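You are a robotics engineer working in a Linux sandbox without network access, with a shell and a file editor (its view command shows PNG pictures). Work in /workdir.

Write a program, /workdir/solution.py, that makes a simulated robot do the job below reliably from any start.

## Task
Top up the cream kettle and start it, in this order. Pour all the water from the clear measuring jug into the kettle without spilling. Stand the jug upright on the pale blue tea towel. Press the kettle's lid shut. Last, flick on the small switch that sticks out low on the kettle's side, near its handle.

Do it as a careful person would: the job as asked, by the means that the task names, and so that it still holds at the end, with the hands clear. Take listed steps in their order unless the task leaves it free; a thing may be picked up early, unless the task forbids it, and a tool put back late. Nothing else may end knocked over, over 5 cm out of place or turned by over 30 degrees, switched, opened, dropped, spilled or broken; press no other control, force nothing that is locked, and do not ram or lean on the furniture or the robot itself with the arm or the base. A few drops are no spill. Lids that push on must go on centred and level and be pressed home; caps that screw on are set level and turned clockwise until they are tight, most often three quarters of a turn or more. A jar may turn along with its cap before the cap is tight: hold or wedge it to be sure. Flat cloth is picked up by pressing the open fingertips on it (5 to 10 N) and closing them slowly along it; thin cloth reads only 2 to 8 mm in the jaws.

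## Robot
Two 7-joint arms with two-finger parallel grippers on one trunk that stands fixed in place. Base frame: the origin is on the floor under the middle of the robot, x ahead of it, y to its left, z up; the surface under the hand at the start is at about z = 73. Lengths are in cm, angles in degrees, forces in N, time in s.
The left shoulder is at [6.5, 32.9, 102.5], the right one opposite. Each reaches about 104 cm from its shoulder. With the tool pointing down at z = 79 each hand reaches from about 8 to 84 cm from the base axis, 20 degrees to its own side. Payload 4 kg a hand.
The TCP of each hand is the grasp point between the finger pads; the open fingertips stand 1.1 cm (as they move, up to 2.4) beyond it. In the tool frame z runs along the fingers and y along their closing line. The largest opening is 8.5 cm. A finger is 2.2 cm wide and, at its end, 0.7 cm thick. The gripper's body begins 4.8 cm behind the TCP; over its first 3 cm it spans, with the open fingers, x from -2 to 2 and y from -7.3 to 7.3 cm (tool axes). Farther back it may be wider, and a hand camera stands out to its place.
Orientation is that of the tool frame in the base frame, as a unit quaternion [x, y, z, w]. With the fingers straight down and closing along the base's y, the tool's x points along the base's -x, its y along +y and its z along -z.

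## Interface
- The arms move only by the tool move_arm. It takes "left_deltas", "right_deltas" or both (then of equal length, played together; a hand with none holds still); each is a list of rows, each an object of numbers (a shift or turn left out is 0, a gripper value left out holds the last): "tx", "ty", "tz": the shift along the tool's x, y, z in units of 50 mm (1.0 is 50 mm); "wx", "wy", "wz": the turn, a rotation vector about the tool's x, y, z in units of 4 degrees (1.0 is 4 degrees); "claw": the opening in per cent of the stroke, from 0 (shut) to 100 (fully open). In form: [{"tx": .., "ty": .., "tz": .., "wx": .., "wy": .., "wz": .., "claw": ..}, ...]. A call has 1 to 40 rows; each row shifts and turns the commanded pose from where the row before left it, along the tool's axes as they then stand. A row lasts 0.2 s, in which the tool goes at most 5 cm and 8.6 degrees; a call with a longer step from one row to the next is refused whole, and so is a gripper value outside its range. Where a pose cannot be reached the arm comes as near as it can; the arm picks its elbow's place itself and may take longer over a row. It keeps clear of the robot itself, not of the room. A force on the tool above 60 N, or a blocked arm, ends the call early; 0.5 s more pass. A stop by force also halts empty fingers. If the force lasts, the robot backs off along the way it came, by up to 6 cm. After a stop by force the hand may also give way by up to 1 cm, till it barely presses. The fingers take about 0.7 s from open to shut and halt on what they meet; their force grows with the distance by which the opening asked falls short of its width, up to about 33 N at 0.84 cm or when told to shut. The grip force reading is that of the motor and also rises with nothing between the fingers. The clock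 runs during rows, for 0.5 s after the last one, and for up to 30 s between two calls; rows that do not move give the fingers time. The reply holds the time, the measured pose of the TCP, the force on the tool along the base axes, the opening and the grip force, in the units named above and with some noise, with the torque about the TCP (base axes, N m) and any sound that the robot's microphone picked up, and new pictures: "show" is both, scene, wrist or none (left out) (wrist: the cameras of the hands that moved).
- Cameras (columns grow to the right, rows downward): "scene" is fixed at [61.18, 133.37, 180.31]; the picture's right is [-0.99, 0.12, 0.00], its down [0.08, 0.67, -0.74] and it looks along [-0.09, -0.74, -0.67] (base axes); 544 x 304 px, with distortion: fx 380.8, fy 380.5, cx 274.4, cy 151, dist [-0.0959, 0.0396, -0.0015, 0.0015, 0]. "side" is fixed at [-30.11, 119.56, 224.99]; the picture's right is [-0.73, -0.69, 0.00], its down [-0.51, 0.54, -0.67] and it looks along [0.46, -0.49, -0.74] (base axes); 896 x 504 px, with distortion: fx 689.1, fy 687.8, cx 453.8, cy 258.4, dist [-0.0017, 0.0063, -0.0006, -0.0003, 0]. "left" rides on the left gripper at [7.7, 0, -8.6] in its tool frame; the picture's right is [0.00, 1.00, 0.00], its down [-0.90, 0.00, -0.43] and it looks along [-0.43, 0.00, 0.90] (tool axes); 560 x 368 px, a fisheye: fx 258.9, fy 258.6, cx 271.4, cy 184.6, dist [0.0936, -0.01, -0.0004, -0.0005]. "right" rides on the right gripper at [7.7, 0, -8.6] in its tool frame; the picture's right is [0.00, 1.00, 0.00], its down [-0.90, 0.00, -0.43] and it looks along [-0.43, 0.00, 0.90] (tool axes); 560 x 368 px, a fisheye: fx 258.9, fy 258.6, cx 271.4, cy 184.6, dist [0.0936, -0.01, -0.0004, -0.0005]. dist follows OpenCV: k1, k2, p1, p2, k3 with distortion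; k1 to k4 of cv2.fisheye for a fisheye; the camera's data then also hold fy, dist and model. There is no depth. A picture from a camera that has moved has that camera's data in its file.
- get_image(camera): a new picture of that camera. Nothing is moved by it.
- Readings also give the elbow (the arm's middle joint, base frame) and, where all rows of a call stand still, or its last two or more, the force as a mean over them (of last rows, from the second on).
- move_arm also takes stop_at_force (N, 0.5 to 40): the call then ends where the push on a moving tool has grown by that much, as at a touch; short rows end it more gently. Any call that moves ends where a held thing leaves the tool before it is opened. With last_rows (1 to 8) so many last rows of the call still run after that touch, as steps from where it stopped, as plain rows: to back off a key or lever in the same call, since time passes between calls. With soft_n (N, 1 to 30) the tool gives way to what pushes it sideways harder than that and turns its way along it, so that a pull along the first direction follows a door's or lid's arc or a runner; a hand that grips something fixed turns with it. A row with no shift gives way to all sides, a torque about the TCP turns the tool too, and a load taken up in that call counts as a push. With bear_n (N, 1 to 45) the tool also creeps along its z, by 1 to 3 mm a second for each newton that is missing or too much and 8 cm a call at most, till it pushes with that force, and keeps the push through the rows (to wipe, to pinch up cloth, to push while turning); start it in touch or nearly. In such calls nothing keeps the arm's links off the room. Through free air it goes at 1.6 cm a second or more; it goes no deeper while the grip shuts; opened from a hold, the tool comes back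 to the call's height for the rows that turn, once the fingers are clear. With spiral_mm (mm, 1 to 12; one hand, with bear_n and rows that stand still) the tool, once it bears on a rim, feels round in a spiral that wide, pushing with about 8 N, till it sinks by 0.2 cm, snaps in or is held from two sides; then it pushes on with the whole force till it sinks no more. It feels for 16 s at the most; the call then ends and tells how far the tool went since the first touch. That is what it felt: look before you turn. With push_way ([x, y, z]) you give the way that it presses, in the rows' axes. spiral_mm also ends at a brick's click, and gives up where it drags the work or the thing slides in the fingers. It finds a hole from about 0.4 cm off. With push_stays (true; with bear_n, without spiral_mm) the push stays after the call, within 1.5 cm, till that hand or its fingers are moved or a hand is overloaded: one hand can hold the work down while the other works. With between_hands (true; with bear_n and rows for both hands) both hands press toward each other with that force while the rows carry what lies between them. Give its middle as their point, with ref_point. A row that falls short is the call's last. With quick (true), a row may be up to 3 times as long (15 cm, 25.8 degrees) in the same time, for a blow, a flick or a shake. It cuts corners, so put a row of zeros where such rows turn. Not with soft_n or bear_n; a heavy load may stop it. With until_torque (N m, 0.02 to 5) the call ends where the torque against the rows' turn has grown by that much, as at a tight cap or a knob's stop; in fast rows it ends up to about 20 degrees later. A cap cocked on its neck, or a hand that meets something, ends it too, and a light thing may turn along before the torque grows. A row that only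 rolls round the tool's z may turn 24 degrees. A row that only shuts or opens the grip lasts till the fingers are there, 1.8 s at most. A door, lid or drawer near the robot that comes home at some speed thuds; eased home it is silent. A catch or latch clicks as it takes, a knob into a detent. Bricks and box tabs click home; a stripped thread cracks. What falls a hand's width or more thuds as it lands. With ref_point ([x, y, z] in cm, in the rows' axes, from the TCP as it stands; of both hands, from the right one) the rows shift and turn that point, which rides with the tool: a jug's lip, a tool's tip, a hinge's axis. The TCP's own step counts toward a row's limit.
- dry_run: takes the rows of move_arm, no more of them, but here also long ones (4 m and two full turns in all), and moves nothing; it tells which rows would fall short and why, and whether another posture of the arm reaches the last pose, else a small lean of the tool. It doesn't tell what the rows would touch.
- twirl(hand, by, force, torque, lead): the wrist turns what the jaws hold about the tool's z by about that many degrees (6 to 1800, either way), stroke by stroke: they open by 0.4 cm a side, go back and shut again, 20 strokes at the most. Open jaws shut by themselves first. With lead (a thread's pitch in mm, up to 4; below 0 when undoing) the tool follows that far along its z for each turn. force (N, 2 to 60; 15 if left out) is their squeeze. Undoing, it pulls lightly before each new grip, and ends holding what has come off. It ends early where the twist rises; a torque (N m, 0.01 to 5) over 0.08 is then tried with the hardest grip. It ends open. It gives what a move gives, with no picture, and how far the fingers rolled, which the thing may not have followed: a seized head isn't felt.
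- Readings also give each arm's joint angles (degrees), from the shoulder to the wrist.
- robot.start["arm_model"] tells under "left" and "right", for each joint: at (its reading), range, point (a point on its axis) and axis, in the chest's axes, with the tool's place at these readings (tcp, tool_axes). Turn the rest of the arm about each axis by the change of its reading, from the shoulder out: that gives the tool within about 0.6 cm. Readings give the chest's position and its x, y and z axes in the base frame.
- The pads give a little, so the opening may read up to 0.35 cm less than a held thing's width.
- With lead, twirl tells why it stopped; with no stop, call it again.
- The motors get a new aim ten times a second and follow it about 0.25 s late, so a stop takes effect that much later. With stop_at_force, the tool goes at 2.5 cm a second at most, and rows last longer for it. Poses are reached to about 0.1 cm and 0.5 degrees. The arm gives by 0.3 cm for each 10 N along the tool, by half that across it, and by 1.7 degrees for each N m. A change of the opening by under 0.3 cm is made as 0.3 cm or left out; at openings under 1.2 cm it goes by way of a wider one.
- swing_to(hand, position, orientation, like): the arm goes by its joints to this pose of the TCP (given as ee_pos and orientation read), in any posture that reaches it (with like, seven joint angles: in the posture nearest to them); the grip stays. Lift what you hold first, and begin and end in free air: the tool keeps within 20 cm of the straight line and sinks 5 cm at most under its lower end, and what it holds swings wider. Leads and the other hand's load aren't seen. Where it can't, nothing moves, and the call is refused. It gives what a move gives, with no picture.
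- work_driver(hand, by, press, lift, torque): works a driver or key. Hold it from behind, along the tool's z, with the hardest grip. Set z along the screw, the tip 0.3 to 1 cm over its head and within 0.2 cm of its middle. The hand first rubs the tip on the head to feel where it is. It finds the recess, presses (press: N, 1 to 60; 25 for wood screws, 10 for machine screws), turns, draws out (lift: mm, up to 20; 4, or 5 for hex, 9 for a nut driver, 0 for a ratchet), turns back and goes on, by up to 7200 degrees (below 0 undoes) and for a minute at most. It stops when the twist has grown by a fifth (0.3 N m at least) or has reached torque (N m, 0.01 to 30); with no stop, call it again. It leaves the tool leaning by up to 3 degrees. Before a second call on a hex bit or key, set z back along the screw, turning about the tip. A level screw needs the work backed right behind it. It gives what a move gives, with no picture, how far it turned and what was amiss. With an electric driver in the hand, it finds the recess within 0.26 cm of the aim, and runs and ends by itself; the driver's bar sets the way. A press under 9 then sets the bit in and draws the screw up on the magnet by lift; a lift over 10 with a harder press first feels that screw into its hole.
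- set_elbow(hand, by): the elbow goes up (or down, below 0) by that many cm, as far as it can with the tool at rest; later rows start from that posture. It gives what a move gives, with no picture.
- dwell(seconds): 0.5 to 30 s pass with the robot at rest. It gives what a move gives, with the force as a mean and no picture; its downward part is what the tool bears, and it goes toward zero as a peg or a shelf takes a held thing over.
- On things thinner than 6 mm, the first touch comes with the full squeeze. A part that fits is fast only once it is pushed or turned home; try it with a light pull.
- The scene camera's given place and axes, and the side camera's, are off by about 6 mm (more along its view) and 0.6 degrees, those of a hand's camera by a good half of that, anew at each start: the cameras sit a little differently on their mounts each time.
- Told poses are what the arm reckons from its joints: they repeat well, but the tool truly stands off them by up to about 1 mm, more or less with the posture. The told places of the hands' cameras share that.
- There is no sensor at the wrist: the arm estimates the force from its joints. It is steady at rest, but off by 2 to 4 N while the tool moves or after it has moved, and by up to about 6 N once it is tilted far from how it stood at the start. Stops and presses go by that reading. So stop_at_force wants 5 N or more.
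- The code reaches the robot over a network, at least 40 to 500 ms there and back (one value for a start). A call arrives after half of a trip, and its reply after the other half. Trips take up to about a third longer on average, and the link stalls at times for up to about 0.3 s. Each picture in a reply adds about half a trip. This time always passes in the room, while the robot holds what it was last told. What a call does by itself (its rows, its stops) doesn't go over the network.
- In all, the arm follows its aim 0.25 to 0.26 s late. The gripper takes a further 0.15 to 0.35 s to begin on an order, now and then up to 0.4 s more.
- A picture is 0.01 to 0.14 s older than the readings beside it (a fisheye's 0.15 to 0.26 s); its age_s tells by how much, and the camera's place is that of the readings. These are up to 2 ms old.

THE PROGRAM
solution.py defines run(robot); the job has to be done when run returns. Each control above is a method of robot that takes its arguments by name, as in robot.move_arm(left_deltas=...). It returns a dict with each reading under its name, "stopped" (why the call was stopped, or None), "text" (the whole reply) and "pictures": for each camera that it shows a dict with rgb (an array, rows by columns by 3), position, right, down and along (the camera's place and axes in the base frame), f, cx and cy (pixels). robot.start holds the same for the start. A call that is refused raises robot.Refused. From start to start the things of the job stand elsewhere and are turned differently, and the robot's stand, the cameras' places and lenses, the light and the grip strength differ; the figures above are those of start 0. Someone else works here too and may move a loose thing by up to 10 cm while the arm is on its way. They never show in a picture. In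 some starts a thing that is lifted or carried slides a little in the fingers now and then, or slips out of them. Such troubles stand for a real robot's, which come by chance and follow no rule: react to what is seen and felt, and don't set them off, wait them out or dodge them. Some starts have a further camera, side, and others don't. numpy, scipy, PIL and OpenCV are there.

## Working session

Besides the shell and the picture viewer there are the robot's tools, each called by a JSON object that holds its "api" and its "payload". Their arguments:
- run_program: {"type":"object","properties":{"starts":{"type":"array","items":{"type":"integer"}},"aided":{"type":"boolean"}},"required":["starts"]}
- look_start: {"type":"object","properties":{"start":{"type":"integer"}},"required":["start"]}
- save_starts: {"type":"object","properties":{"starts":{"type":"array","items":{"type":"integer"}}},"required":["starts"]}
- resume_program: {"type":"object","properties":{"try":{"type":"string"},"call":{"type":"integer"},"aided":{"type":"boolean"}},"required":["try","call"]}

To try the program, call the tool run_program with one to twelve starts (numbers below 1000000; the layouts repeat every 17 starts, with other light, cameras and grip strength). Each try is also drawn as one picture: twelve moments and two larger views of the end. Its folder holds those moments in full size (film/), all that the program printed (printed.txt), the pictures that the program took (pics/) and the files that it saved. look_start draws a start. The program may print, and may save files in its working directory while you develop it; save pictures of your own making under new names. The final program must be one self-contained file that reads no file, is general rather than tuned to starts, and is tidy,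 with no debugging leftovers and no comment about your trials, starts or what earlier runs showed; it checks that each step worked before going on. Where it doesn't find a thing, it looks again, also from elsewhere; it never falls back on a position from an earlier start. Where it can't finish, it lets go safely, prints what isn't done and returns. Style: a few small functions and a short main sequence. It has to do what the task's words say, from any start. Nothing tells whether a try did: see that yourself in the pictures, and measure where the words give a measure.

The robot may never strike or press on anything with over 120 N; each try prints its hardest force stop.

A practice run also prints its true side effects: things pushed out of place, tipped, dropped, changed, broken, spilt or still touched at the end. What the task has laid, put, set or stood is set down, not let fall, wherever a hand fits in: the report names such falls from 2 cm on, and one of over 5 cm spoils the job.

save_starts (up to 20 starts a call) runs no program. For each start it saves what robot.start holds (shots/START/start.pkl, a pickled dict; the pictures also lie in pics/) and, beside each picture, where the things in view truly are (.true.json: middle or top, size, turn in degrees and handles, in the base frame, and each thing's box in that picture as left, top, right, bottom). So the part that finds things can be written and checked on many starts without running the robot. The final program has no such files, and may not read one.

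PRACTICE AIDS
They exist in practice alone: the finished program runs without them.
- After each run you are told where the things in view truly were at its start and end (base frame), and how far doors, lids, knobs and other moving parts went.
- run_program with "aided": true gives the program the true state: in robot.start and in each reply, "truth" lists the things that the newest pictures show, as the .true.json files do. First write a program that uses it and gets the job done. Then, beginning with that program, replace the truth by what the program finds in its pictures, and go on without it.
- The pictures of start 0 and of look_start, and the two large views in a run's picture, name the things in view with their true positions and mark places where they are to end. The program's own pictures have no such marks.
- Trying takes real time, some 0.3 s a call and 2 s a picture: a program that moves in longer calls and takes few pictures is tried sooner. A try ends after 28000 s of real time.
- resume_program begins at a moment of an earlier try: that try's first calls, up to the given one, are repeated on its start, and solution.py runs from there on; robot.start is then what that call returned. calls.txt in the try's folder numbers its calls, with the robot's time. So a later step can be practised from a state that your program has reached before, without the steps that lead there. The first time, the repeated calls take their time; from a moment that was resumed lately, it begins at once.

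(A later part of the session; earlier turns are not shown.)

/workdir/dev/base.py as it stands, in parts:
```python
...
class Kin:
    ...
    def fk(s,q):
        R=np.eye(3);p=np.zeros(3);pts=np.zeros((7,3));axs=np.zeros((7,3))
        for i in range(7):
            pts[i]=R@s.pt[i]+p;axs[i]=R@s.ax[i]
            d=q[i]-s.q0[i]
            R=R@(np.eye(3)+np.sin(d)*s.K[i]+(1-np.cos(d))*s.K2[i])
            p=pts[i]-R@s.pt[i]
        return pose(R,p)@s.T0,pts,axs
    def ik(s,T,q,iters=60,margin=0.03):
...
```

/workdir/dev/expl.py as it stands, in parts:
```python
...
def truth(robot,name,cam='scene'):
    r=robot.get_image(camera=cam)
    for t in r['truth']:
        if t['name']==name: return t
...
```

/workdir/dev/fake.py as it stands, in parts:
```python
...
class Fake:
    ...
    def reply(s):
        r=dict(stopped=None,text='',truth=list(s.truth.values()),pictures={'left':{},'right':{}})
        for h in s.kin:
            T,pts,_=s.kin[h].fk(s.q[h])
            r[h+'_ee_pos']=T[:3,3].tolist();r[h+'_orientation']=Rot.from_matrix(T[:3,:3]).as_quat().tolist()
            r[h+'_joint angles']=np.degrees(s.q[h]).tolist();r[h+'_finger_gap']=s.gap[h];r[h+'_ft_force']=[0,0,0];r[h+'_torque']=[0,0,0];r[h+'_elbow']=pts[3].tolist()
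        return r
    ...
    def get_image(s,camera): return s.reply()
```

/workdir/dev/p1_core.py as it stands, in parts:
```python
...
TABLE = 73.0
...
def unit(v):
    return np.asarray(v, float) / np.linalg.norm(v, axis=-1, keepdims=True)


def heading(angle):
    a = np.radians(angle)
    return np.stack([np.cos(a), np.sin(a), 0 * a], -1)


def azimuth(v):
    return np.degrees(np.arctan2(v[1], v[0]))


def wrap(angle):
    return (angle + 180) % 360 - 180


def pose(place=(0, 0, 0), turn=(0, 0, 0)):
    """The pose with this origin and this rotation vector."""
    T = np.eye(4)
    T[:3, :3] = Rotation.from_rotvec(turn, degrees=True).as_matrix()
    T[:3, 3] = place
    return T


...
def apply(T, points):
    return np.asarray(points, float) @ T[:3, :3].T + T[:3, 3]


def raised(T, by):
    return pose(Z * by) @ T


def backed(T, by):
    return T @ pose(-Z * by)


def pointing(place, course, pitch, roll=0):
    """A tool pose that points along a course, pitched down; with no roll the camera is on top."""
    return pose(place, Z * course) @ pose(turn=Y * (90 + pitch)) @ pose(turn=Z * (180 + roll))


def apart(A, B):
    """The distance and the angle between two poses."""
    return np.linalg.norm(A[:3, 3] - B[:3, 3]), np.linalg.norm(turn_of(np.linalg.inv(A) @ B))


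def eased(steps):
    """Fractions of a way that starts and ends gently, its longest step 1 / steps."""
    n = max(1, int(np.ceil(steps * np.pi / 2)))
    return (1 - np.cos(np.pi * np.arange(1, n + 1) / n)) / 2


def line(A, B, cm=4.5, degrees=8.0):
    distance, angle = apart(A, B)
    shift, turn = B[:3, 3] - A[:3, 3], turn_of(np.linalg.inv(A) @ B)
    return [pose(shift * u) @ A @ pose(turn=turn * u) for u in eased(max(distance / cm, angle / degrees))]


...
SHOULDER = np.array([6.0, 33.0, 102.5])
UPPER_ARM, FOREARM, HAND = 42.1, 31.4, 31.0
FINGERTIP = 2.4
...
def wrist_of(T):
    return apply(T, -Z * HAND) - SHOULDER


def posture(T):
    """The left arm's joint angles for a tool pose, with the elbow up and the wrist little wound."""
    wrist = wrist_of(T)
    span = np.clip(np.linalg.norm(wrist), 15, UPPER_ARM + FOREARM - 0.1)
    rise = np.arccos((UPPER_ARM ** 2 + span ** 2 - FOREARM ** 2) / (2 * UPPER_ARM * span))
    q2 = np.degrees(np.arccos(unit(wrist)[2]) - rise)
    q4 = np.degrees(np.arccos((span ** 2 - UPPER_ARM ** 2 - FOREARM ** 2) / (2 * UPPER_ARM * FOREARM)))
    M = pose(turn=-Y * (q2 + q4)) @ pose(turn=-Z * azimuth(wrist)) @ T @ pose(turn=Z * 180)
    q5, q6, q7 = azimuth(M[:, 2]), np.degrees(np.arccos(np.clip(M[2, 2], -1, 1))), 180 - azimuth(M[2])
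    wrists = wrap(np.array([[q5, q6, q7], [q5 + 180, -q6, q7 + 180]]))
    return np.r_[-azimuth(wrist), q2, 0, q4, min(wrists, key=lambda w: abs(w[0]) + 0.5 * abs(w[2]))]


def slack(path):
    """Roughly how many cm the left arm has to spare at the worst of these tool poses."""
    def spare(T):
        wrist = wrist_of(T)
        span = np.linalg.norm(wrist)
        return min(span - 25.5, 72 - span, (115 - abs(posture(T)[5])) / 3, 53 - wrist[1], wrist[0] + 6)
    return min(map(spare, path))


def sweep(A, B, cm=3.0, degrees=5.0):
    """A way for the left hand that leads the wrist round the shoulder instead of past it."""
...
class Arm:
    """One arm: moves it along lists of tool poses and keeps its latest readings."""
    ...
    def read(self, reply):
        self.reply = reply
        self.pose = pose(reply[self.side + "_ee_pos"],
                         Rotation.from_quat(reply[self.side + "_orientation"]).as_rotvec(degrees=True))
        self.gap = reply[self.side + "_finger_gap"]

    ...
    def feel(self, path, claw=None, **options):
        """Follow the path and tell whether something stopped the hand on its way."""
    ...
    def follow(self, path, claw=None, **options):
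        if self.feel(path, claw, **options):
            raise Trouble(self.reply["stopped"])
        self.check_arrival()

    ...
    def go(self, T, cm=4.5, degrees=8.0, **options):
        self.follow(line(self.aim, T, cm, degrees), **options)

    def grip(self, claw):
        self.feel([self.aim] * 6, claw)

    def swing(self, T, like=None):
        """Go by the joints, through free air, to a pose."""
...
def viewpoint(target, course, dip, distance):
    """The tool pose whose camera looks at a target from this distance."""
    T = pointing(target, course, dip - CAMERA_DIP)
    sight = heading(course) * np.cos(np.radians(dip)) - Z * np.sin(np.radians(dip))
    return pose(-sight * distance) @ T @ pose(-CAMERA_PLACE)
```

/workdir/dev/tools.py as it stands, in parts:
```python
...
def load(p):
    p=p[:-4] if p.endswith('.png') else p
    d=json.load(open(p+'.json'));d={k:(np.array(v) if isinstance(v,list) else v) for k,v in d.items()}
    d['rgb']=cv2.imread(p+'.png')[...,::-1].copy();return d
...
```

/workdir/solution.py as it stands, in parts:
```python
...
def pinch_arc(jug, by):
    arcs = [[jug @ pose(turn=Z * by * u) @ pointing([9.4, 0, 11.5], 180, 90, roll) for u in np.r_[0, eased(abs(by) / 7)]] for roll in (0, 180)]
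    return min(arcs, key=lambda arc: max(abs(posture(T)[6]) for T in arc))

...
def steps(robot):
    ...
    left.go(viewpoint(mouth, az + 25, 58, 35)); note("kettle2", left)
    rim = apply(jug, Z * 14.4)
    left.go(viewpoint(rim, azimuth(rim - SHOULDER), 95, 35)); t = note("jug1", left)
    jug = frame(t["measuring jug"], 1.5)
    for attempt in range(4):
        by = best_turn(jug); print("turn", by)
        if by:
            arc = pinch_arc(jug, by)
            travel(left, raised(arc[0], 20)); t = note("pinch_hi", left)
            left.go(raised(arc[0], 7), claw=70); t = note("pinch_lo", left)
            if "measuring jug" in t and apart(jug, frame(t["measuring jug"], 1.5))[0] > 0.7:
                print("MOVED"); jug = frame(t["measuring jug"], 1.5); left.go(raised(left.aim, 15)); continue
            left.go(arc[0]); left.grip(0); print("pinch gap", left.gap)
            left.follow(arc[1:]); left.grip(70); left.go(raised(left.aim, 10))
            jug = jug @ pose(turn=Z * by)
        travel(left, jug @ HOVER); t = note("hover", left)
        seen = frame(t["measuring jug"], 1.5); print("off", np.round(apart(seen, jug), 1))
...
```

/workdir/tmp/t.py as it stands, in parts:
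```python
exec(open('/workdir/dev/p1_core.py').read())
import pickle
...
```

```bash
cd /workdir && python3 - <<'E'
import re
s=open('dev/p1_core.py').read()
s=s.replace("return np.r_[-azimuth(wrist), q2, 0, q4, min(wrists, key=lambda w: abs(w[0]) + 0.5 * abs(w[2]))]","return np.r_[-azimuth(wrist), q2, 0, q4, min(wrists, key=lambda w: abs(w[0]) + winding * abs(w[2]))]")
s=s.replace("def posture(T):","def posture(T, winding=0.5):")
open('dev/p1_core.py','w').write(s)
E
cat > dev/aided_steps.py <<'E'

import pickle
LOG = []
LAST = {}
def note(tag, arm, cam=None):
    r = arm.robot.get_image(camera=cam or arm.side)
    pic = r["pictures"][cam or arm.side]
    th = {}
    for t in r.get("truth", []): th.setdefault(t["name"], t)
    for n in ("measuring jug", "kettle", "tea towel"):
        if n in th:
            if n in LAST and np.linalg.norm(np.subtract(th[n]["centre"], LAST[n]["centre"])) > 0.8 and not (n == "measuring jug" and arm.robot.busy): print("   CHANGED", n, LAST[n], th[n])
            LAST[n] = th[n]
    LOG.append(dict(tag=tag, pic=pic, truth=th, last=dict(LAST), tool=arm.pose.copy(), gap=arm.gap))
    s = f"{tag}: q {np.round(arm.reply[arm.side+'_joint angles']).astype(int).tolist()} gap {arm.gap} F {arm.reply[arm.side+'_ft_force']}"
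    j = th.get("measuring jug")
    if j and arm.side == 'left' and arm.gap < 1.5 and arm.gap > 0.3:
        inv = np.linalg.inv(arm.pose @ np.linalg.inv(HOLD))
        s += f" inhand handle {apply(inv, j['handles'][0]).round(1)} centre {apply(inv, j['centre']).round(1)} tilt {j['tilt']}"
    print(s)
    return LAST
def frame(t, off):
    c = np.array(t["centre"]) - off * heading(t["yaw"]); c[2] = TABLE
    return pose(c, Z * t["yaw"])

LIP = np.array([-7.1, 0, 14.5])
HOLD = pose([9.5, 0, 9.0], Y * 2.5) @ backed(pointing((0, 0, 0), -90, 25), 1.0)
OPEN_HOLD = pose(X * 0.5) @ HOLD
READY = backed(OPEN_HOLD, 7)
HOVER = viewpoint(np.array([9.5, 4, 14.5]), -90, 70, 33)
CARRY = 36.5
CLEAR = 114
BULK = np.array([[0, 3, 0, 2], [0, -3, 0, 2], [0, 5, -6, 2.3], [0, -5, -6, 2.3], [8, 0, -10, 3], [-4.4, 0, -10, 2.3],
                 [6.4, 4.3, -15, 3], [6.4, -4.3, -15, 3], [0, 0, -20, 4.5], [0, 0, -30, 4.5]])

def overhead(T):
    above = raised(T, max(0, CLEAR - T[2, 3]))
    while slack([above]) < 1 and np.hypot(*wrist_of(above)[:2]) > 35:
        above = pose(-2 * heading(azimuth(wrist_of(above)))) @ above
    return above

def travel(arm, T, winding=0.5):
    if arm.aim[2, 3] < CLEAR - 1:
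        arm.go(overhead(arm.aim))
    arm.swing(overhead(T), posture(overhead(T), winding))
    if T[2, 3] < CLEAR: arm.go(T)

def room(path, kettle):
    return min((np.linalg.norm((apply(T, BULK[:, :3]) - kettle[:3, 3])[:, :2], axis=1) - BULK[:, 3]).min() for T in path) - 8

def pinch_arc(jug, by, roll, lean):
    pinch = pointing([9.4, 0, 11.8], 0, 90 - lean, roll)
    return [jug @ pose(turn=Z * by * u) @ pinch for u in np.r_[0, eased(abs(by) / 7)]]

def plan_turn(jug, kettle):
    def lack(spare, wanted): return 4 * max(0, wanted - spare)
    def grasp_cost(by):
        end = jug @ pose(turn=Z * by)
        path = [end @ HOVER, end @ READY, end @ HOLD, raised(end @ HOLD, 26)]
        skew = wrap(azimuth(path[2][:, 2]) - azimuth(wrist_of(path[2])))
        return lack(min(slack(path), room(path[1:3], kettle) + 2, (50 - abs(skew + 75)) / 4), 5 if by else 2)
    def arc_cost(arc):
        ends = [raised(arc[0], 10), raised(arc[-1], 10)]
        rolls = np.unwrap([posture(T, 0)[6] for T in arc[::3] + arc[-1:]], period=360)
        return lack(min(slack(arc[::3] + ends), room(arc[::3], kettle), (172 - abs(rolls).max()) / 3), 2)
    if grasp_cost(0) == 0: return 0, []
    turns = sorted((by for by in range(-240, 241, 10) if by), key=lambda by: grasp_cost(by) + abs(by) / 30)[:12]
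    options = [(grasp_cost(0), 0, [])]
    for by in turns:
        for roll in (0, 180):
            for lean in (0, 14):
                arc = pinch_arc(jug, by, roll, lean)
                options.append((grasp_cost(by) + abs(by) / 30 + 1 + lean / 30 + arc_cost(arc), by, arc))
    best = min(options, key=lambda o: o[0]); print("cost", round(best[0], 1))
    return best[1:]

def pouring(kettle, course, tilt):
    height = np.interp(tilt, [0, 20, 30, 40, 50, 60, 80], [CARRY + LIP[2] - 21.2, 19, 12.5, 8.5, 6, 4.5, 2.5])
    lip = apply(kettle, [-1.5, 0, 21.2 + height])
    return pose(lip, Z * (course + 180)) @ pose(turn=-Y * tilt) @ pose(-LIP)

def elbow_up(arm):
    arm.read(arm.robot.set_elbow(hand=arm.side, by=25)); print("elbow", arm.reply["text"][:200].replace("\n", " | "))

def steps(robot):
    robot.busy = False
    left, right = Arm(robot, "left"), Arm(robot, "right")
    th = {}
    for t in robot.start["truth"]: th.setdefault(t["name"], t)
    LAST.clear(); LAST.update(th)
    for c, p in robot.start["pictures"].items(): LOG.append(dict(tag="start_" + c, pic=p, truth=th, last=th, tool=left.pose, gap=8.5))
    right.go(pointing([40, -50, 119], 20, 90, 180))
    note("towel", right)
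    travel(left, viewpoint(np.array([62, 45, 87]), 12, 75, 48)); note("over1", left)
    travel(left, viewpoint(np.array([40, 56, 87]), 35, 103, 45)); t = note("over2", left)
    jug, kettle = frame(t["measuring jug"], 1.5), frame(t["kettle"], 3.2)
    mouth = apply(kettle, Z * 21.2)
    az = azimuth(mouth - SHOULDER)
    travel(left, viewpoint(mouth, az, 78, 31)); note("kettle1", left)
    rim = apply(jug, Z * 14.4); ja = azimuth(rim - SHOULDER)
    for k, (c, d, r) in enumerate([(-50, 88, 38), (50, 88, 38), (0, 100, 24)]):
        T = viewpoint(rim, ja + c, d, r); print("slack", round(slack([T]), 1))
        if slack([T]) > 0:
            travel(left, T) if T[2, 3] >= CLEAR - 3 else left.go(T)
            t = note(f"jug{k}", left)
    jug = frame(t["measuring jug"], 1.5)
    for attempt in range(4):
        by, arc = plan_turn(jug, frame(t["kettle"], 3.2)); print("turn", by)
        if by:
            travel(left, raised(arc[0], 20), 0); t = note("pinch_hi", left)
            if apart(jug, frame(t["measuring jug"], 1.5))[0] > 0.7:
                print("MOVED"); jug = frame(t["measuring jug"], 1.5); continue
            left.go(raised(arc[0], 7), claw=70); t = note("pinch_lo", left)
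            if apart(jug, frame(t["measuring jug"], 1.5))[0] > 0.7:
                print("MOVED"); jug = frame(t["measuring jug"], 1.5); continue
            left.go(arc[0]); left.grip(0); print("pinch gap", left.gap); robot.busy = True
            left.follow(arc[1:]); left.grip(70); left.go(raised(left.aim, 10)); note("turned", left); robot.busy = False
            jug = jug @ pose(turn=Z * by)
        travel(left, jug @ HOVER, 9); t = note("hover", left)
        seen = frame(t["measuring jug"], 1.5); print("off", np.round(apart(seen, jug), 1))
        if apart(seen, jug)[0] > 2: print("MOVED"); jug = seen; continue
        jug = seen
        left.go(jug @ READY, claw=40); t = note("ready", left)
        seen = frame(t["measuring jug"], 1.5)
        if apart(seen, jug)[0] > 1: print("MOVED"); jug = seen; continue
        left.go(jug @ OPEN_HOLD, cm=2); note("in", left); robot.busy = True
        left.feel(line(left.aim, jug @ HOLD, 0.2) + [jug @ HOLD] * 4, 0); note("shut", left)
        break
    left.go(raised(left.aim, 3), cm=1); note("lifted", left)
    left.go(raised(left.aim, 23), cm=3); note("high", left)
    look = pose(apply(kettle, Z * CARRY) + 22 * heading(az + 185), Z * (az + 40)) @ HOLD
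    left.follow(sweep(left.aim, look)); t = note("look", left); note("look_scene", left, "scene")
    kettle = frame(t["kettle"], 3.2)
    course = azimuth(kettle[:, 0]) + 8
    P = lambda tilts: [pouring(kettle, course, a) @ HOLD for a in tilts]
    left.follow(sweep(left.aim, P([0])[0])); note("pour0", left)
    left.follow(P(45 * eased(45 / 2.5))); note("pour45", left); note("pour45_scene", left, "scene")
    left.follow(P(np.arange(46, 76.0))); note("pour75", left)
    left.follow(P(list(np.arange(76, 106.0)) + [105] * 5)); note("pour105", left)
    left.follow(P(105 - 105 * eased(105 / 4))); note("poured", left)
    t = note("towel2", right)
    towel = np.array(t["tea towel"]["centre"])
    goal = pose([*towel[:2], TABLE + 0.3], Z * (azimuth(towel - SHOULDER) + 70))
    left.follow(sweep(left.aim, raised(goal, CARRY) @ HOLD, 4, 7)); note("over_towel", left)
    left.go(raised(goal, 18) @ HOLD); elbow_up(left); note("half", left)
    left.go(raised(goal, 4.5) @ HOLD); note("low", left); note("towel3", right)
    hit = left.feel(line(left.aim, raised(goal, -1.5) @ HOLD, 0.4), stop_at_force=6); print("touch", hit, left.pose[2, 3] - (goal @ HOLD)[2, 3])
    note("down", left)
    T = left.aim @ np.linalg.inv(HOLD)
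    left.follow(line(left.aim, T @ OPEN_HOLD, 0.2) + [T @ OPEN_HOLD] * 3, 40); note("opened", left)
    left.go(backed(left.aim, 12), cm=2); note("released", left)
    left.go(T @ HOVER); t = note("placed", left); note("towel4", right); print(t.get("measuring jug")); robot.busy = False
    # lid
    travel(left, viewpoint(mouth, az, 75, 32)); t = note("kettle3", left)
    kettle = frame(t["kettle"], 3.2)
    def touch(angle, off):
        p = apply(kettle @ pose([6.2, 0, 21.5], Y * angle), [-7.45, 0, 2.6 + off])
        return pointing(p, az, 60) @ pose([0.5, 0, -FINGERTIP])
    left.go(raised(touch(82, 3), 8), claw=0); note("lid_near", left); left.go(touch(82, 3))
    left.follow([touch(82, 2), touch(82, 1.2)] + [touch(a, 1.2) for a in np.arange(79, 0, -4)] + [touch(0, 1.2)]); print([l for l in left.reply["text"].split("\n") if "heard" in l])
    hit = left.feel(line(left.aim, touch(0, -1.5), 0.4), stop_at_force=10); print("lid touch", hit, left.pose[2, 3] - touch(0, 0)[2, 3])
    left.go(raised(left.aim, 6))
    left.go(viewpoint(mouth, az, 75, 32), claw=100); t = note("kettle4", left)
    kettle = frame(t["kettle"], 3.2)
    out = azimuth(kettle[:, 0]) - 60
    S = backed(pointing(apply(kettle, 11.3 * heading(-60) + Z * 4.2), out + 180, 73, 180), FINGERTIP)
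    travel(left, backed(S, 22)); note("switch_far", left)
    left.go(backed(raised(S, 1.5), 7), claw=0); note("switch_near", left)
    left.go(raised(S, 1.5))
    hit = left.feel(line(left.aim, raised(S, -1.3), 0.4), stop_at_force=8); print("switch", hit, [l for l in left.reply["text"].split("\n") if "heard" in l])
    left.go(raised(S, 1.5)); left.go(backed(raised(S, 1.5), 7)); note("switch_on", left)
    left.go(backed(S, 30))

class Proxy:
    def __init__(s, r): s.r = r
    def __getattr__(s, n): return getattr(s.r, n)

def run(robot):
    try:
        steps(Proxy(robot))
    except (Trouble, robot.Refused, KeyError) as e:
        print("TROUBLE", repr(e))
    pickle.dump(LOG, open("log.pkl", "wb"))
E
cat >> dev/fake.py <<'E'
    def set_elbow(s,hand,by):
        k=s.kin[hand];q=s.q[hand]
        for _ in range(200):
            F,pts,axs=k.fk(q);J=np.vstack([np.cross(axs,F[:3,3]-pts).T/30,axs.T]);n=np.linalg.svd(J)[2][-1]
            best=max((k.ik(s.aim[hand],q+d*n*0.04)  for d in(-1,1)),key=lambda r:k.fk(r[0])[1][3,2] if r[1] else -1)
            if not best[1] or k.fk(best[0])[1][3,2]<=pts[3,2]+1e-3: break
            q=best[0]
        s.q[hand]=q
        return s.reply()
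E
cat dev/p1_core.py dev/aided_steps.py > solution.py
cat > tmp/t1.py <<'E'
import sys;sys.path.insert(0,'/workdir/dev');sys.path.insert(0,'/workdir')
import os,io,contextlib;os.chdir('/workdir/tmp')
from fake import *
import solution as S
for n in range(17):
    f=Fake(n);b=io.StringIO()
    orig=S.note
    def note(tag,arm,cam=None):
        if tag=='turned':
            j=f.truth['measuring jug'];F=S.frame(j,1.5);d=arm.pose[:3,3]-F[:3,3]
            F=S.pose(F[:3,3],S.Z*S.azimuth(d));j=dict(j,centre=S.apply(F,[1.5,0,7.2]).tolist(),yaw=S.azimuth(d));f.truth['measuring jug']=j
        return orig(tag,arm,None)
    S.note=note
    with contextlib.redirect_stdout(b): S.run(f)
    S.note=orig
    L=b.getvalue().split('\n')
    Q=np.array([t[0] for t in f.trace])
    print(n,[l for l in L if l.startswith(('turn ','cost','TROUBLE','slack','MOVED'))],'fail',sum(not t[2] for t in f.trace),abs(Q).max(0).round())
    if str(n) in sys.argv: print('\n'.join(L))
E
time python3 tmp/t1.py 0
```

```text
Traceback (most recent call last):
  File "/workdir/tmp/t1.py", line 18, in <module>
    print(n,[l for l in L if l.startswith(('turn ','cost','TROUBLE','slack','MOVED'))],'fail',sum(not t[2] for t in f.trace),abs(Q).max(0).round())
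                                                                                                                             ~~~~~~~~~~^^^
ValueError: zero-size array to reduction operation maximum which has no identity

real	0m0.907s
user	0m0.859s
sys	0m0.113s
```

```bash
cd /workdir && sed -i 's/    Q=np.array(\[t\[0\] for t in f.trace\])/    Q=np.array([t[0] for t in f.trace]+[np.zeros(7)])/' tmp/t1.py && time python3 tmp/t1.py 0 2>&1 | head -40; python3 - <<'E'
import pickle,numpy as np
for n in range(17):
    s=pickle.load(open(f'/workdir/shots/{n}/start.pkl','rb'))
    print(n,s['left_ee_pos'],s['left_orientation'],s['right_ee_pos'],s['right_orientation'],s['right_joint angles'])
E
```

```text
0 ["TROUBLE Trouble('the right hand missed its pose by 2.0 cm and 4 degrees')"] fail 0 [0. 0. 0. 0. 0. 0. 0.]
TROUBLE Trouble('the right hand missed its pose by 2.0 cm and 4 degrees')

1 ["TROUBLE Trouble('the right hand missed its pose by 1.9 cm and 4 degrees')"] fail 0 [0. 0. 0. 0. 0. 0. 0.]
2 ["TROUBLE Trouble('the right hand missed its pose by 1.9 cm and 4 degrees')"] fail 0 [0. 0. 0. 0. 0. 0. 0.]
3 ["TROUBLE Trouble('the right hand missed its pose by 1.9 cm and 4 degrees')"] fail 0 [0. 0. 0. 0. 0. 0. 0.]
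4 ["TROUBLE Trouble('the right hand missed its pose by 1.9 cm and 4 degrees')"] fail 0 [0. 0. 0. 0. 0. 0. 0.]
5 ["TROUBLE Trouble('the right hand missed its pose by 2.0 cm and 4 degrees')"] fail 0 [0. 0. 0. 0. 0. 0. 0.]
6 ["TROUBLE Trouble('the right hand missed its pose by 2.2 cm and 4 degrees')"] fail 0 [0. 0. 0. 0. 0. 0. 0.]
7 ["TROUBLE Trouble('the right hand missed its pose by 2.1 cm and 4 degrees')"] fail 0 [0. 0. 0. 0. 0. 0. 0.]
8 ["TROUBLE Trouble('the right hand missed its pose by 2.1 cm and 4 degrees')"] fail 0 [0. 0. 0. 0. 0. 0. 0.]
9 ["TROUBLE Trouble('the right hand missed its pose by 1.9 cm and 4 degrees')"] fail 0 [0. 0. 0. 0. 0. 0. 0.]
10 ["TROUBLE Trouble('the right hand missed its pose by 2.0 cm and 4 degrees')"] fail 0 [0. 0. 0. 0. 0. 0. 0.]
11 ["TROUBLE Trouble('the right hand missed its pose by 2.1 cm and 4 degrees')"] fail 0 [0. 0. 0. 0. 0. 0. 0.]
12 ["TROUBLE Trouble('the right hand missed its pose by 2.1 cm and 4 degrees')"] fail 0 [0. 0. 0. 0. 0. 0. 0.]
13 ["TROUBLE Trouble('the right hand missed its pose by 1.9 cm and 4 degrees')"] fail 0 [0. 0. 0. 0. 0. 0. 0.]
14 ["TROUBLE Trouble('the right hand missed its pose by 2.0 cm and 4 degrees')"] fail 0 [0. 0. 0. 0. 0. 0. 0.]
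15 ["TROUBLE Trouble('the right hand missed its pose by 2.0 cm and 4 degrees')"] fail 0 [0. 0. 0. 0. 0. 0. 0.]
16 ["TROUBLE Trouble('the right hand missed its pose by 1.9 cm and 4 degrees')"] fail 0 [0. 0. 0. 0. 0. 0. 0.]
0 [31.74, 33.29, 123.88] [0.0, 1.0, -0.001, 0.001] [45.8, 3.69, 119.07] [0.001, 1.0, 0.002, 0.002] [42.5, 38.5, -0.3, 23.8, 0.2, 117.4, 137.3]
1 [32.7, 43.41, 119.1] [0.0, 1.0, 0.0, 0.0] [45.94, 2.06, 119.09] [0.001, 1.0, 0.001, -0.001] [40.1, 36.3, -3.5, 28.1, 2.2, 115.7, 137.9]
2 [31.98, 33.0, 124.18] [0.0, 1.0, 0.0, -0.001] [45.95, 1.27, 119.07] [0.001, 1.0, 0.0, 0.0] [39.9, 34.9, -2.0, 30.6, 1.3, 114.5, 138.9]
3 [37.12, 39.65, 119.1] [0.001, 1.0, 0.0, 0.0] [37.55, 0.97, 123.89] [0.0, 1.0, 0.001, 0.001] [50.2, 25.8, 8.0, 36.8, -3.9, 117.5, 135.2]
4 [35.74, 40.93, 119.11] [0.0, 1.0, 0.0, 0.0] [37.19, 5.55, 119.09] [0.0, 1.0, 0.0, 0.0] [52.9, 28.3, 4.8, 42.2, -2.4, 109.6, 130.5]
5 [37.33, 39.43, 119.07] [0.001, 1.0, -0.001, -0.001] [45.96, 2.2, 119.09] [0.002, 1.0, 0.0, 0.0] [40.7, 36.5, -2.0, 27.8, 1.3, 115.8, 138.0]
6 [31.77, 44.07, 119.14] [0.0, 1.0, 0.0, 0.002] [45.96, 1.09, 119.08] [0.0, 1.0, 0.0, 0.0] [39.8, 34.6, -1.7, 31.1, 1.0, 114.2, 139.2]
7 [30.21, 45.14, 119.1] [0.001, 1.0, 0.0, 0.0] [37.52, 3.48, 119.13] [0.001, 1.0, 0.0, 0.001] [49.6, 25.7, 1.1, 46.3, -0.5, 107.9, 131.2]
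8 [34.65, 41.85, 119.07] [0.0, 1.0, 0.0, 0.0] [37.07, 6.49, 119.12] [0.001, 1.0, 0.001, 0.0] [51.6, 29.6, -0.1, 39.9, 0.0, 110.4, 128.3]
9 [33.33, 42.94, 119.14] [0.0, 1.0, 0.0, 0.001] [37.3, 5.37, 121.5] [0.001, 1.0, 0.0, 0.0] [51.3, 30.2, 1.7, 34.2, -0.9, 115.6, 129.7]
10 [33.8, 42.57, 119.1] [-0.001, 1.0, -0.001, 0.0] [37.63, 0.33, 122.02] [0.0, 1.0, 0.001, 0.001] [47.3, 23.5, 2.1, 44.2, -0.9, 112.2, 134.2]
11 [32.0, 33.0, 122.94] [0.0, 1.0, -0.001, 0.001] [37.45, 3.77, 119.14] [0.002, 1.0, 0.001, 0.0] [51.7, 26.0, 5.0, 45.9, -2.3, 108.2, 132.0]
12 [36.54, 40.31, 119.1] [0.0, 1.0, 0.0, 0.001] [37.44, 3.95, 121.24] [0.001, 1.0, -0.001, 0.0] [50.8, 27.8, 3.1, 38.7, -1.5, 113.5, 131.3]
13 [33.77, 42.52, 119.13] [0.0, 1.0, 0.0, 0.001] [36.88, 7.41, 119.04] [0.001, 1.0, -0.001, 0.0] [53.5, 30.9, 2.8, 37.8, -1.5, 111.4, 128.3]
14 [31.47, 33.49, 123.44] [-0.001, 1.0, -0.001, 0.001] [37.45, 3.68, 121.64] [0.001, 1.0, 0.0, 0.0] [50.8, 27.8, 3.9, 38.0, -2.0, 114.3, 131.8]
15 [34.6, 41.91, 119.09] [-0.001, 1.0, 0.0, -0.001] [45.81, 3.66, 119.04] [0.001, 1.0, 0.001, 0.001] [42.4, 38.5, -0.3, 23.9, 0.2, 117.5, 137.4]
16 [34.03, 42.32, 119.15] [0.0, 1.0, -0.001, 0.002] [37.37, 4.38, 119.13] [0.001, 1.0, 0.0, 0.0] [51.3, 26.7, 3.1, 44.6, -1.5, 108.6, 131.0]
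real	0m2.410s
user	0m1.954s
sys	0m0.493s
```

```bash
cd /workdir && cat > tmp/t3.py <<'E'
import sys;sys.path.insert(0,'/workdir/dev')
from fake import *
from p1_core import *
f=Fake(0);M=np.diag([1,-1,1,1.])
for T in (pointing([36,-52,119],-115,90),pointing([50,-40,110],30,50,20)):
    q=posture(M@T@M);print(q.round(),np.round(apart(f.kin['right'].fk(np.radians(q))[0],T),2))
E
python3 tmp/t3.py
python3 - <<'E'
s=open('/workdir/dev/aided_steps.py').read()
s=s.replace("right.go(pointing([40, -50, 119], 20, 90, 180))","M = np.diag([1, -1, 1, 1.]); T = pointing([36, -52, 119], -115, 90); right.swing(T, posture(M @ T @ M))")
open('/workdir/dev/aided_steps.py','w').write(s)
E
cat dev/p1_core.py dev/aided_steps.py > solution.py; time python3 tmp/t1.py 0 2>&1 | head -80
```

```text
[-32.   6.   0.  73.   0. 100. -83.] [0.09 0.02]
[-32.   3.   0. 107. -43.  57.  62.] [0.06 0.03]
0 ['slack 12.3', 'slack 12.3', 'slack 21.0', 'cost 4.0', 'turn -90'] fail 0 [ 86.  89. 112. 133. 162. 106. 175.]
towel: q [-32, 6, 0, 73, 0, 100, -82] gap 8.5 F [0, 0, 0]
over1: q [-12, -9, 0, 97, 0, 52, 1] gap 8.5 F [0, 0, 0]
over2: q [-34, 11, 0, 65, 0, 91, -1] gap 8.5 F [0, 0, 0]
kettle1: q [-19, 10, 0, 91, 0, 41, 0] gap 8.5 F [0, 0, 0]
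slack 12.3
jug0: q [-55, 14, 0, 79, -26, 78, 74] gap 8.5 F [0, 0, 0]
slack 12.3
jug1: q [-15, 14, 0, 79, 26, 78, -73] gap 8.5 F [0, 0, 0]
slack 21.0
jug2: q [-41, 18, -8, 95, 4, 52, -3] gap 8.5 F [0, 0, 0]
cost 4.0
turn -90
pinch_hi: q [-39, 16, 0, 87, 0, 77, -155] gap 8.5 F [0, 0, 0]
pinch_lo: q [-39, 23, 0, 102, 0, 54, -155] gap 8.5 F [0, 0, 0]
pinch gap 8.5
turned: q [-57, 40, -26, 72, 17, 72, -72] gap 8.5 F [0, 0, 0]
hover: q [-82, 3, 0, 117, -55, 54, 100] gap 8.5 F [0, 0, 0]
off [0.  0.1]
ready: q [-70, 50, 14, 133, -113, 76, 174] gap 8.5 F [0, 0, 0]
in: q [-63, 55, 10, 126, -122, 72, 173] gap 8.5 F [0, 0, 0]
shut: q [-63, 55, 10, 127, -123, 73, 174] gap 8.5 F [0, 0, 0]
lifted: q [-62, 50, 11, 128, -121, 70, 170] gap 8.5 F [0, 0, 0]
high: q [-61, 15, 11, 119, -93, 53, 124] gap 8.5 F [0, 0, 0]
look: q [-56, 16, 4, 94, -67, 84, 107] gap 8.5 F [0, 0, 0]
look_scene: q [-56, 16, 4, 94, -67, 84, 107] gap 8.5 F [0, 0, 0]
pour0: q [-44, 23, 8, 85, -75, 43, 86] gap 8.5 F [0, 0, 0]
pour45: q [-6, 29, 45, 111, -136, 40, 175] gap 8.5 F [0, 0, 0]
pour45_scene: q [-6, 29, 45, 111, -136, 40, 175] gap 8.5 F [0, 0, 0]
pour75: q [27, 59, 93, 121, -151, 58, 175] gap 8.5 F [0, 0, 0]
pour105: q [37, 89, 112, 126, -162, 59, 175] gap 8.5 F [0, 0, 0]
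poured: q [-7, 39, 78, 86, -103, 77, 86] gap 8.5 F [0, 0, 0]
towel2: q [-32, 6, 0, 73, 0, 100, -82] gap 8.5 F [0, 0, 0]
over_towel: q [67, 37, 63, 78, -98, 71, 84] gap 8.5 F [0, 0, 0]
elbow 
half: q [35, 39, 3, 93, -102, 42, 124] gap 8.5 F [0, 0, 0]
low: q [35, 54, 3, 96, -119, 48, 146] gap 8.5 F [0, 0, 0]
towel3: q [-32, 6, 0, 73, 0, 100, -82] gap 8.5 F [0, 0, 0]
touch False -1.4742788209155577
down: q [35, 61, 3, 94, -124, 51, 153] gap 8.5 F [0, 0, 0]
opened: q [35, 61, 3, 93, -123, 51, 152] gap 8.5 F [0, 0, 0]
released: q [27, 51, 6, 110, -116, 59, 156] gap 8.5 F [0, 0, 0]
placed: q [38, 23, 16, 94, -59, 48, 86] gap 8.5 F [0, 0, 0]
towel4: q [-32, 6, 0, 73, 0, 100, -82] gap 8.5 F [0, 0, 0]
{'name': 'measuring jug', 'centre': [47.58966118309909, 63.317600421223624, 80.2], 'size': [17.3, 12.0, 14.5], 'yaw': np.float64(104.11417420064606), 'tilt': 0, 'foot_top_z': [73.0, 87.5], 'handles': [[38.7, 59.6, 81.0]], 'box': [362, 135, 431, 225]}
kettle3: q [-19, 7, 0, 96, 0, 36, 0] gap 8.5 F [0, 0, 0]
lid_near: q [-7, 20, -1, 74, 8, 57, -15] gap 8.5 F [0, 0, 0]
[]
lid touch False -1.4999315587713653
kettle4: q [-24, 7, -5, 96, 1, 36, -1] gap 8.5 F [0, 0, 0]
switch_far: q [-11, 13, 0, 102, 7, 49, 157] gap 8.5 F [0, 0, 0]
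switch_near: q [-12, 28, 2, 107, 9, 29, 156] gap 8.5 F [0, 0, 0]
switch False []
switch_on: q [-12, 28, 1, 107, 9, 29, 156] gap 8.5 F [0, 0, 0]

1 ['slack 12.4', 'slack 12.4', 'slack 21.6', 'cost 4.3', 'turn -100'] fail 0 [ 84.  63.  54. 127. 137. 104. 159.]
2 ['slack 11.9', 'slack 11.9', 'slack 18.4', 'cost 2.7', 'turn 50'] fail 0 [ 82.  65.  57. 106. 119. 107. 158.]
3 ['slack 12.2', 'slack 12.2', 'slack 20.8', 'cost 3.8', 'turn -80'] fail 0 [ 89.  89. 109. 135. 165. 107. 175.]
4 ['slack 12.2', 'slack 12.2', 'slack 20.5', 'cost 1.7', 'turn 20'] fail 0 [ 88.  61.  71. 112. 163. 106. 165.]
5 ['slack 12.0', 'slack 12.0', 'slack 16.9', 'cost 6.0', 'turn -150'] fail 0 [ 92.  64.  90. 127. 136. 100. 159.]
6 ['slack 10.8', 'slack 10.8', 'slack 16.9', 'cost 1.7', 'turn -20'] fail 0 [ 77.  65.  55. 124. 123. 109. 175.]
7 ['slack 10.4', 'slack 10.4', 'slack 10.7', 'cost 8.2', 'turn 60'] fail 0 [ 95.  64.  90. 124. 141.  98. 159.]
8 ['slack 12.2', 'slack 12.2', 'slack 17.7', 'cost 7.7', 'turn -80'] fail 0 [ 96.  63.  54. 116. 137. 100. 159.]
9 ['slack 11.6', 'slack 11.6', 'slack 14.4', 'cost 6.3', 'turn -130'] fail 0 [ 93.  64.  90. 131. 139.  97. 159.]
10 ['slack 12.4', 'slack 12.4', 'slack 21.5', 'cost 1.4', 'turn -10'] fail 0 [ 89.  89. 111. 135. 165. 100. 175.]
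11 ['slack 12.3', 'slack 12.3', 'slack 20.0', 'cost 1.7', 'turn -20'] fail 0 [ 86.  63.  69. 132. 157.  99. 159.]
12 ['slack 11.9', 'slack 11.9', 'slack 16.1', 'cost 4.7', 'turn -110'] fail 0 [ 88.  64.  90. 127. 135.  97. 159.]
13 ['slack 8.2', 'slack 8.2', 'slack 7.0', 'cost 9.1', 'turn -50'] fail 0 [ 96.  61.  60. 136. 144.  98. 160.]
14 ['slack 12.3', 'slack 12.3', 'slack 19.7', 'cost 5.7', 'turn -140'] fail 0 [ 85.  61.  60. 131. 139. 101. 160.]
15 ['slack 12.4', 'slack 12.4', 'slack 21.4', 'cost 1.3', 'turn -10'] fail 0 [ 74.  89. 109. 134. 165. 103. 175.]
16 ['slack 10.9', 'slack 10.9', 'slack 12.1', 'cost 19.9', 'turn -30'] fail 0 [ 98.  61.  59. 125. 142. 100. 160.]
real	0m9.172s
user	0m8.934s
sys	0m0.354s
```

```bash
cd /workdir && python3 - <<'E'
s=open('dev/p1_core.py').read()
a=s.index("def posture");b=s.index("def slack")
s=s[:a]+'''def posture(T, bend=1):
    """The left arm's joint angles for a tool pose, with the elbow up and the wrist bent this way."""
    wrist = wrist_of(T)
    span = np.clip(np.linalg.norm(wrist), 15, UPPER_ARM + FOREARM - 0.1)
    rise = np.arccos((UPPER_ARM ** 2 + span ** 2 - FOREARM ** 2) / (2 * UPPER_ARM * span))
    q2 = np.degrees(np.arccos(unit(wrist)[2]) - rise)
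    q4 = np.degrees(np.arccos((span ** 2 - UPPER_ARM ** 2 - FOREARM ** 2) / (2 * UPPER_ARM * FOREARM)))
    M = pose(turn=-Y * (q2 + q4)) @ pose(turn=-Z * azimuth(wrist)) @ T @ pose(turn=Z * 180)
    q5, q6, q7 = azimuth(bend * M[:, 2]), np.degrees(np.arccos(np.clip(M[2, 2], -1, 1))), 180 - azimuth(bend * M[2])
    return np.array([-azimuth(wrist), q2, 0, q4, q5, bend * q6, wrap(q7)])


'''+s[b:]
open('dev/p1_core.py','w').write(s)
s=open('dev/aided_steps.py').read()
s=s.replace("def travel(arm, T, winding=0.5):","def travel(arm, T, bend=1):").replace("posture(overhead(T), winding)","posture(overhead(T), bend)")
s=s.replace("posture(T, 0)[6]","posture(T)[6]").replace("raised(arc[0], 20), 0)","raised(arc[0], 20))").replace("jug @ HOVER, 9)","jug @ HOVER, -1)")
s=s.replace("(50 - abs(skew + 75)) / 4), 5 if by else 2)","(62 - abs(skew + 80)) / 4), 4 if by else 1)")
open('dev/aided_steps.py','w').write(s)
E
cat dev/p1_core.py dev/aided_steps.py > solution.py; time python3 tmp/t1.py 16 2>&1 | head -80
```

```text
0 ['slack 12.3', 'slack 12.3', 'slack 21.0', 'cost 4.0', 'turn -90'] fail 0 [ 86.  61.  60. 133. 140. 106. 160.]
1 ['slack 12.4', 'slack 12.4', 'slack 21.6', 'cost 4.3', 'turn -100'] fail 0 [ 84.  63.  54. 127. 137. 104. 159.]
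2 ['slack 11.9', 'slack 11.9', 'slack 18.4', 'cost 2.3', 'turn 40'] fail 0 [ 79.  65.  59. 104. 155. 108. 158.]
3 ['slack 12.2', 'slack 12.2', 'slack 20.8', 'cost 3.7', 'turn -80'] fail 0 [ 89.  61.  69. 135. 163. 107. 165.]
4 ['slack 12.2', 'slack 12.2', 'slack 20.5', 'cost 1.7', 'turn 20'] fail 0 [ 88.  61.  71. 112. 163. 106. 165.]
5 ['slack 12.0', 'slack 12.0', 'slack 16.9', 'cost 5.7', 'turn -140'] fail 0 [ 96.  64.  90. 127. 157.  99. 159.]
6 ['slack 10.8', 'slack 10.8', 'slack 16.9', 'cost 1.3', 'turn -10'] fail 0 [ 70.  65.  55. 135. 155. 106. 158.]
7 ['slack 10.4', 'slack 10.4', 'slack 10.7', 'cost 2.7', 'turn 50'] fail 0 [ 88.  63.  54. 124. 143. 103. 159.]
8 ['slack 12.2', 'slack 12.2', 'slack 17.7', 'cost 3.7', 'turn -80'] fail 0 [ 96.  63.  54. 116. 137. 100. 159.]
9 ['slack 11.6', 'slack 11.6', 'slack 14.4', 'cost 5.3', 'turn -130'] fail 0 [ 93.  64.  90. 131. 139.  97. 159.]
10 ['slack 12.4', 'slack 12.4', 'slack 21.5', 'cost 1.3', 'turn -10'] fail 0 [ 89.  85.  68. 135. 175. 100. 168.]
11 ['slack 12.3', 'slack 12.3', 'slack 20.0', 'cost 1.7', 'turn -20'] fail 0 [ 86.  63.  69. 132. 157.  99. 159.]
12 ['slack 11.9', 'slack 11.9', 'slack 16.1', 'cost 4.3', 'turn -100'] fail 0 [ 91.  64.  90. 136. 157.  96. 159.]
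13 ['slack 8.2', 'slack 8.2', 'slack 7.0', 'cost 3.0', 'turn -60'] fail 0 [ 87.  61.  59. 136. 144. 100. 160.]
14 ['slack 12.3', 'slack 12.3', 'slack 19.7', 'cost 5.7', 'turn -140'] fail 0 [ 85.  61.  60. 131. 139. 101. 160.]
15 ['slack 12.4', 'slack 12.4', 'slack 21.4', 'cost 1.3', 'turn -10'] fail 0 [ 74.  61.  60. 134. 131. 103. 165.]
16 ['slack 10.9', 'slack 10.9', 'slack 12.1', 'cost 15.9', 'turn -30'] fail 0 [ 98.  61.  59. 125. 142. 100. 160.]
towel: q [-32, 6, 0, 73, 0, 100, -82] gap 8.5 F [0, 0, 0]
over1: q [-12, -9, 0, 97, 0, 52, 1] gap 8.5 F [0, 0, 0]
over2: q [-34, 11, 0, 65, 0, 91, -1] gap 8.5 F [0, 0, 0]
kettle1: q [-19, 10, 0, 91, 0, 41, 0] gap 8.5 F [0, 0, 0]
slack 10.9
jug0: q [-78, -7, 0, 101, -28, 82, 86] gap 8.5 F [0, 0, 0]
slack 10.9
jug1: q [-13, -7, 0, 101, 28, 82, -85] gap 8.5 F [0, 0, 0]
slack 12.1
jug2: q [-12, -6, 30, 121, 5, 48, -5] gap 8.5 F [0, 0, 0]
cost 15.9
turn -30
pinch_hi: q [-56, 14, 0, 90, 0, 76, -40] gap 8.5 F [0, 0, 0]
pinch_lo: q [-56, 22, 0, 105, 0, 53, -41] gap 8.5 F [0, 0, 0]
pinch gap 8.5
turned: q [-57, 23, -10, 97, 4, 60, -20] gap 8.5 F [0, 0, 0]
hover: q [-96, 27, 0, 85, 142, -95, -54] gap 8.5 F [0, 0, 0]
off [0. 0.]
ready: q [-98, 55, -5, 98, 130, -77, -28] gap 8.5 F [0, 0, 0]
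in: q [-93, 58, -8, 103, 124, -68, -25] gap 8.5 F [0, 0, 0]
shut: q [-93, 58, -8, 104, 124, -68, -24] gap 8.5 F [0, 0, 0]
lifted: q [-94, 54, -9, 105, 124, -70, -27] gap 8.5 F [0, 0, 0]
high: q [-94, 28, -9, 97, 126, -89, -54] gap 8.5 F [0, 0, 0]
look: q [-73, 18, -19, 93, 118, -78, -76] gap 8.5 F [0, 0, 0]
look_scene: q [-73, 18, -19, 93, 118, -78, -76] gap 8.5 F [0, 0, 0]
pour0: q [-58, 23, -13, 84, 115, -36, -98] gap 8.5 F [0, 0, 0]
pour45: q [-36, 24, 4, 109, 29, -28, 22] gap 8.5 F [0, 0, 0]
pour45_scene: q [-36, 24, 4, 109, 29, -28, 22] gap 8.5 F [0, 0, 0]
pour75: q [-6, 25, 24, 120, -3, -45, 66] gap 8.5 F [0, 0, 0]
pour105: q [14, 32, 33, 125, -20, -64, 95] gap 8.5 F [0, 0, 0]
poured: q [-63, 24, -19, 84, 118, -34, -100] gap 8.5 F [0, 0, 0]
towel2: q [-32, 6, 0, 73, 0, 100, -82] gap 8.5 F [0, 0, 0]
over_towel: q [13, 32, -36, 75, 139, -31, -114] gap 8.5 F [0, 0, 0]
elbow 
half: q [34, 39, 1, 93, 78, -41, -56] gap 8.5 F [0, 0, 0]
low: q [34, 54, 1, 95, 61, -47, -33] gap 8.5 F [0, 0, 0]
towel3: q [-32, 6, 0, 73, 0, 100, -82] gap 8.5 F [0, 0, 0]
touch False -1.474278920484565
down: q [34, 61, 2, 94, 57, -50, -27] gap 8.5 F [0, 0, 0]
opened: q [34, 61, 2, 93, 57, -50, -27] gap 8.5 F [0, 0, 0]
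released: q [26, 51, 4, 109, 64, -58, -24] gap 8.5 F [0, 0, 0]
placed: q [37, 23, 14, 94, 122, -47, -94] gap 8.5 F [0, 0, 0]
towel4: q [-32, 6, 0, 73, 0, 100, -82] gap 8.5 F [0, 0, 0]
{'name': 'measuring jug', 'centre': [30.76689460352818, 58.578536704020486, 80.2], 'size': [17.3, 12.0, 14.5], 'yaw': np.float64(66.0001277769443), 'tilt': 0, 'foot_top_z': [73.0, 87.5], 'handles': [[29.1, 66.7, 81.0]], 'box': [318, 50, 421, 133]}
kettle3: q [-19, 7, 0, 96, 0, 36, 0] gap 8.5 F [0, 0, 0]
lid_near: q [-7, 20, -1, 74, 8, 57, -15] gap 8.5 F [0, 0, 0]
[]
lid touch False -1.4999315166689087
kettle4: q [-24, 7, -5, 96, 1, 36, -1] gap 8.5 F [0, 0, 0]
switch_far: q [-11, 13, 0, 102, 7, 49, 157] gap 8.5 F [0, 0, 0]
switch_near: q [-12, 28, 2, 107, 9, 29, 156] gap 8.5 F [0, 0, 0]
switch False []
switch_on: q [-12, 28, 1, 107, 9, 29, 156] gap 8.5 F [0, 0, 0]

real	0m7.947s
user	0m7.799s
sys	0m0.308s
```

```bash
cd /workdir && sed -i 's/wrist\[0\] + 6)/wrist[0] + 14)/' dev/p1_core.py && cat dev/p1_core.py dev/aided_steps.py > solution.py
```

```text
(no output)
```

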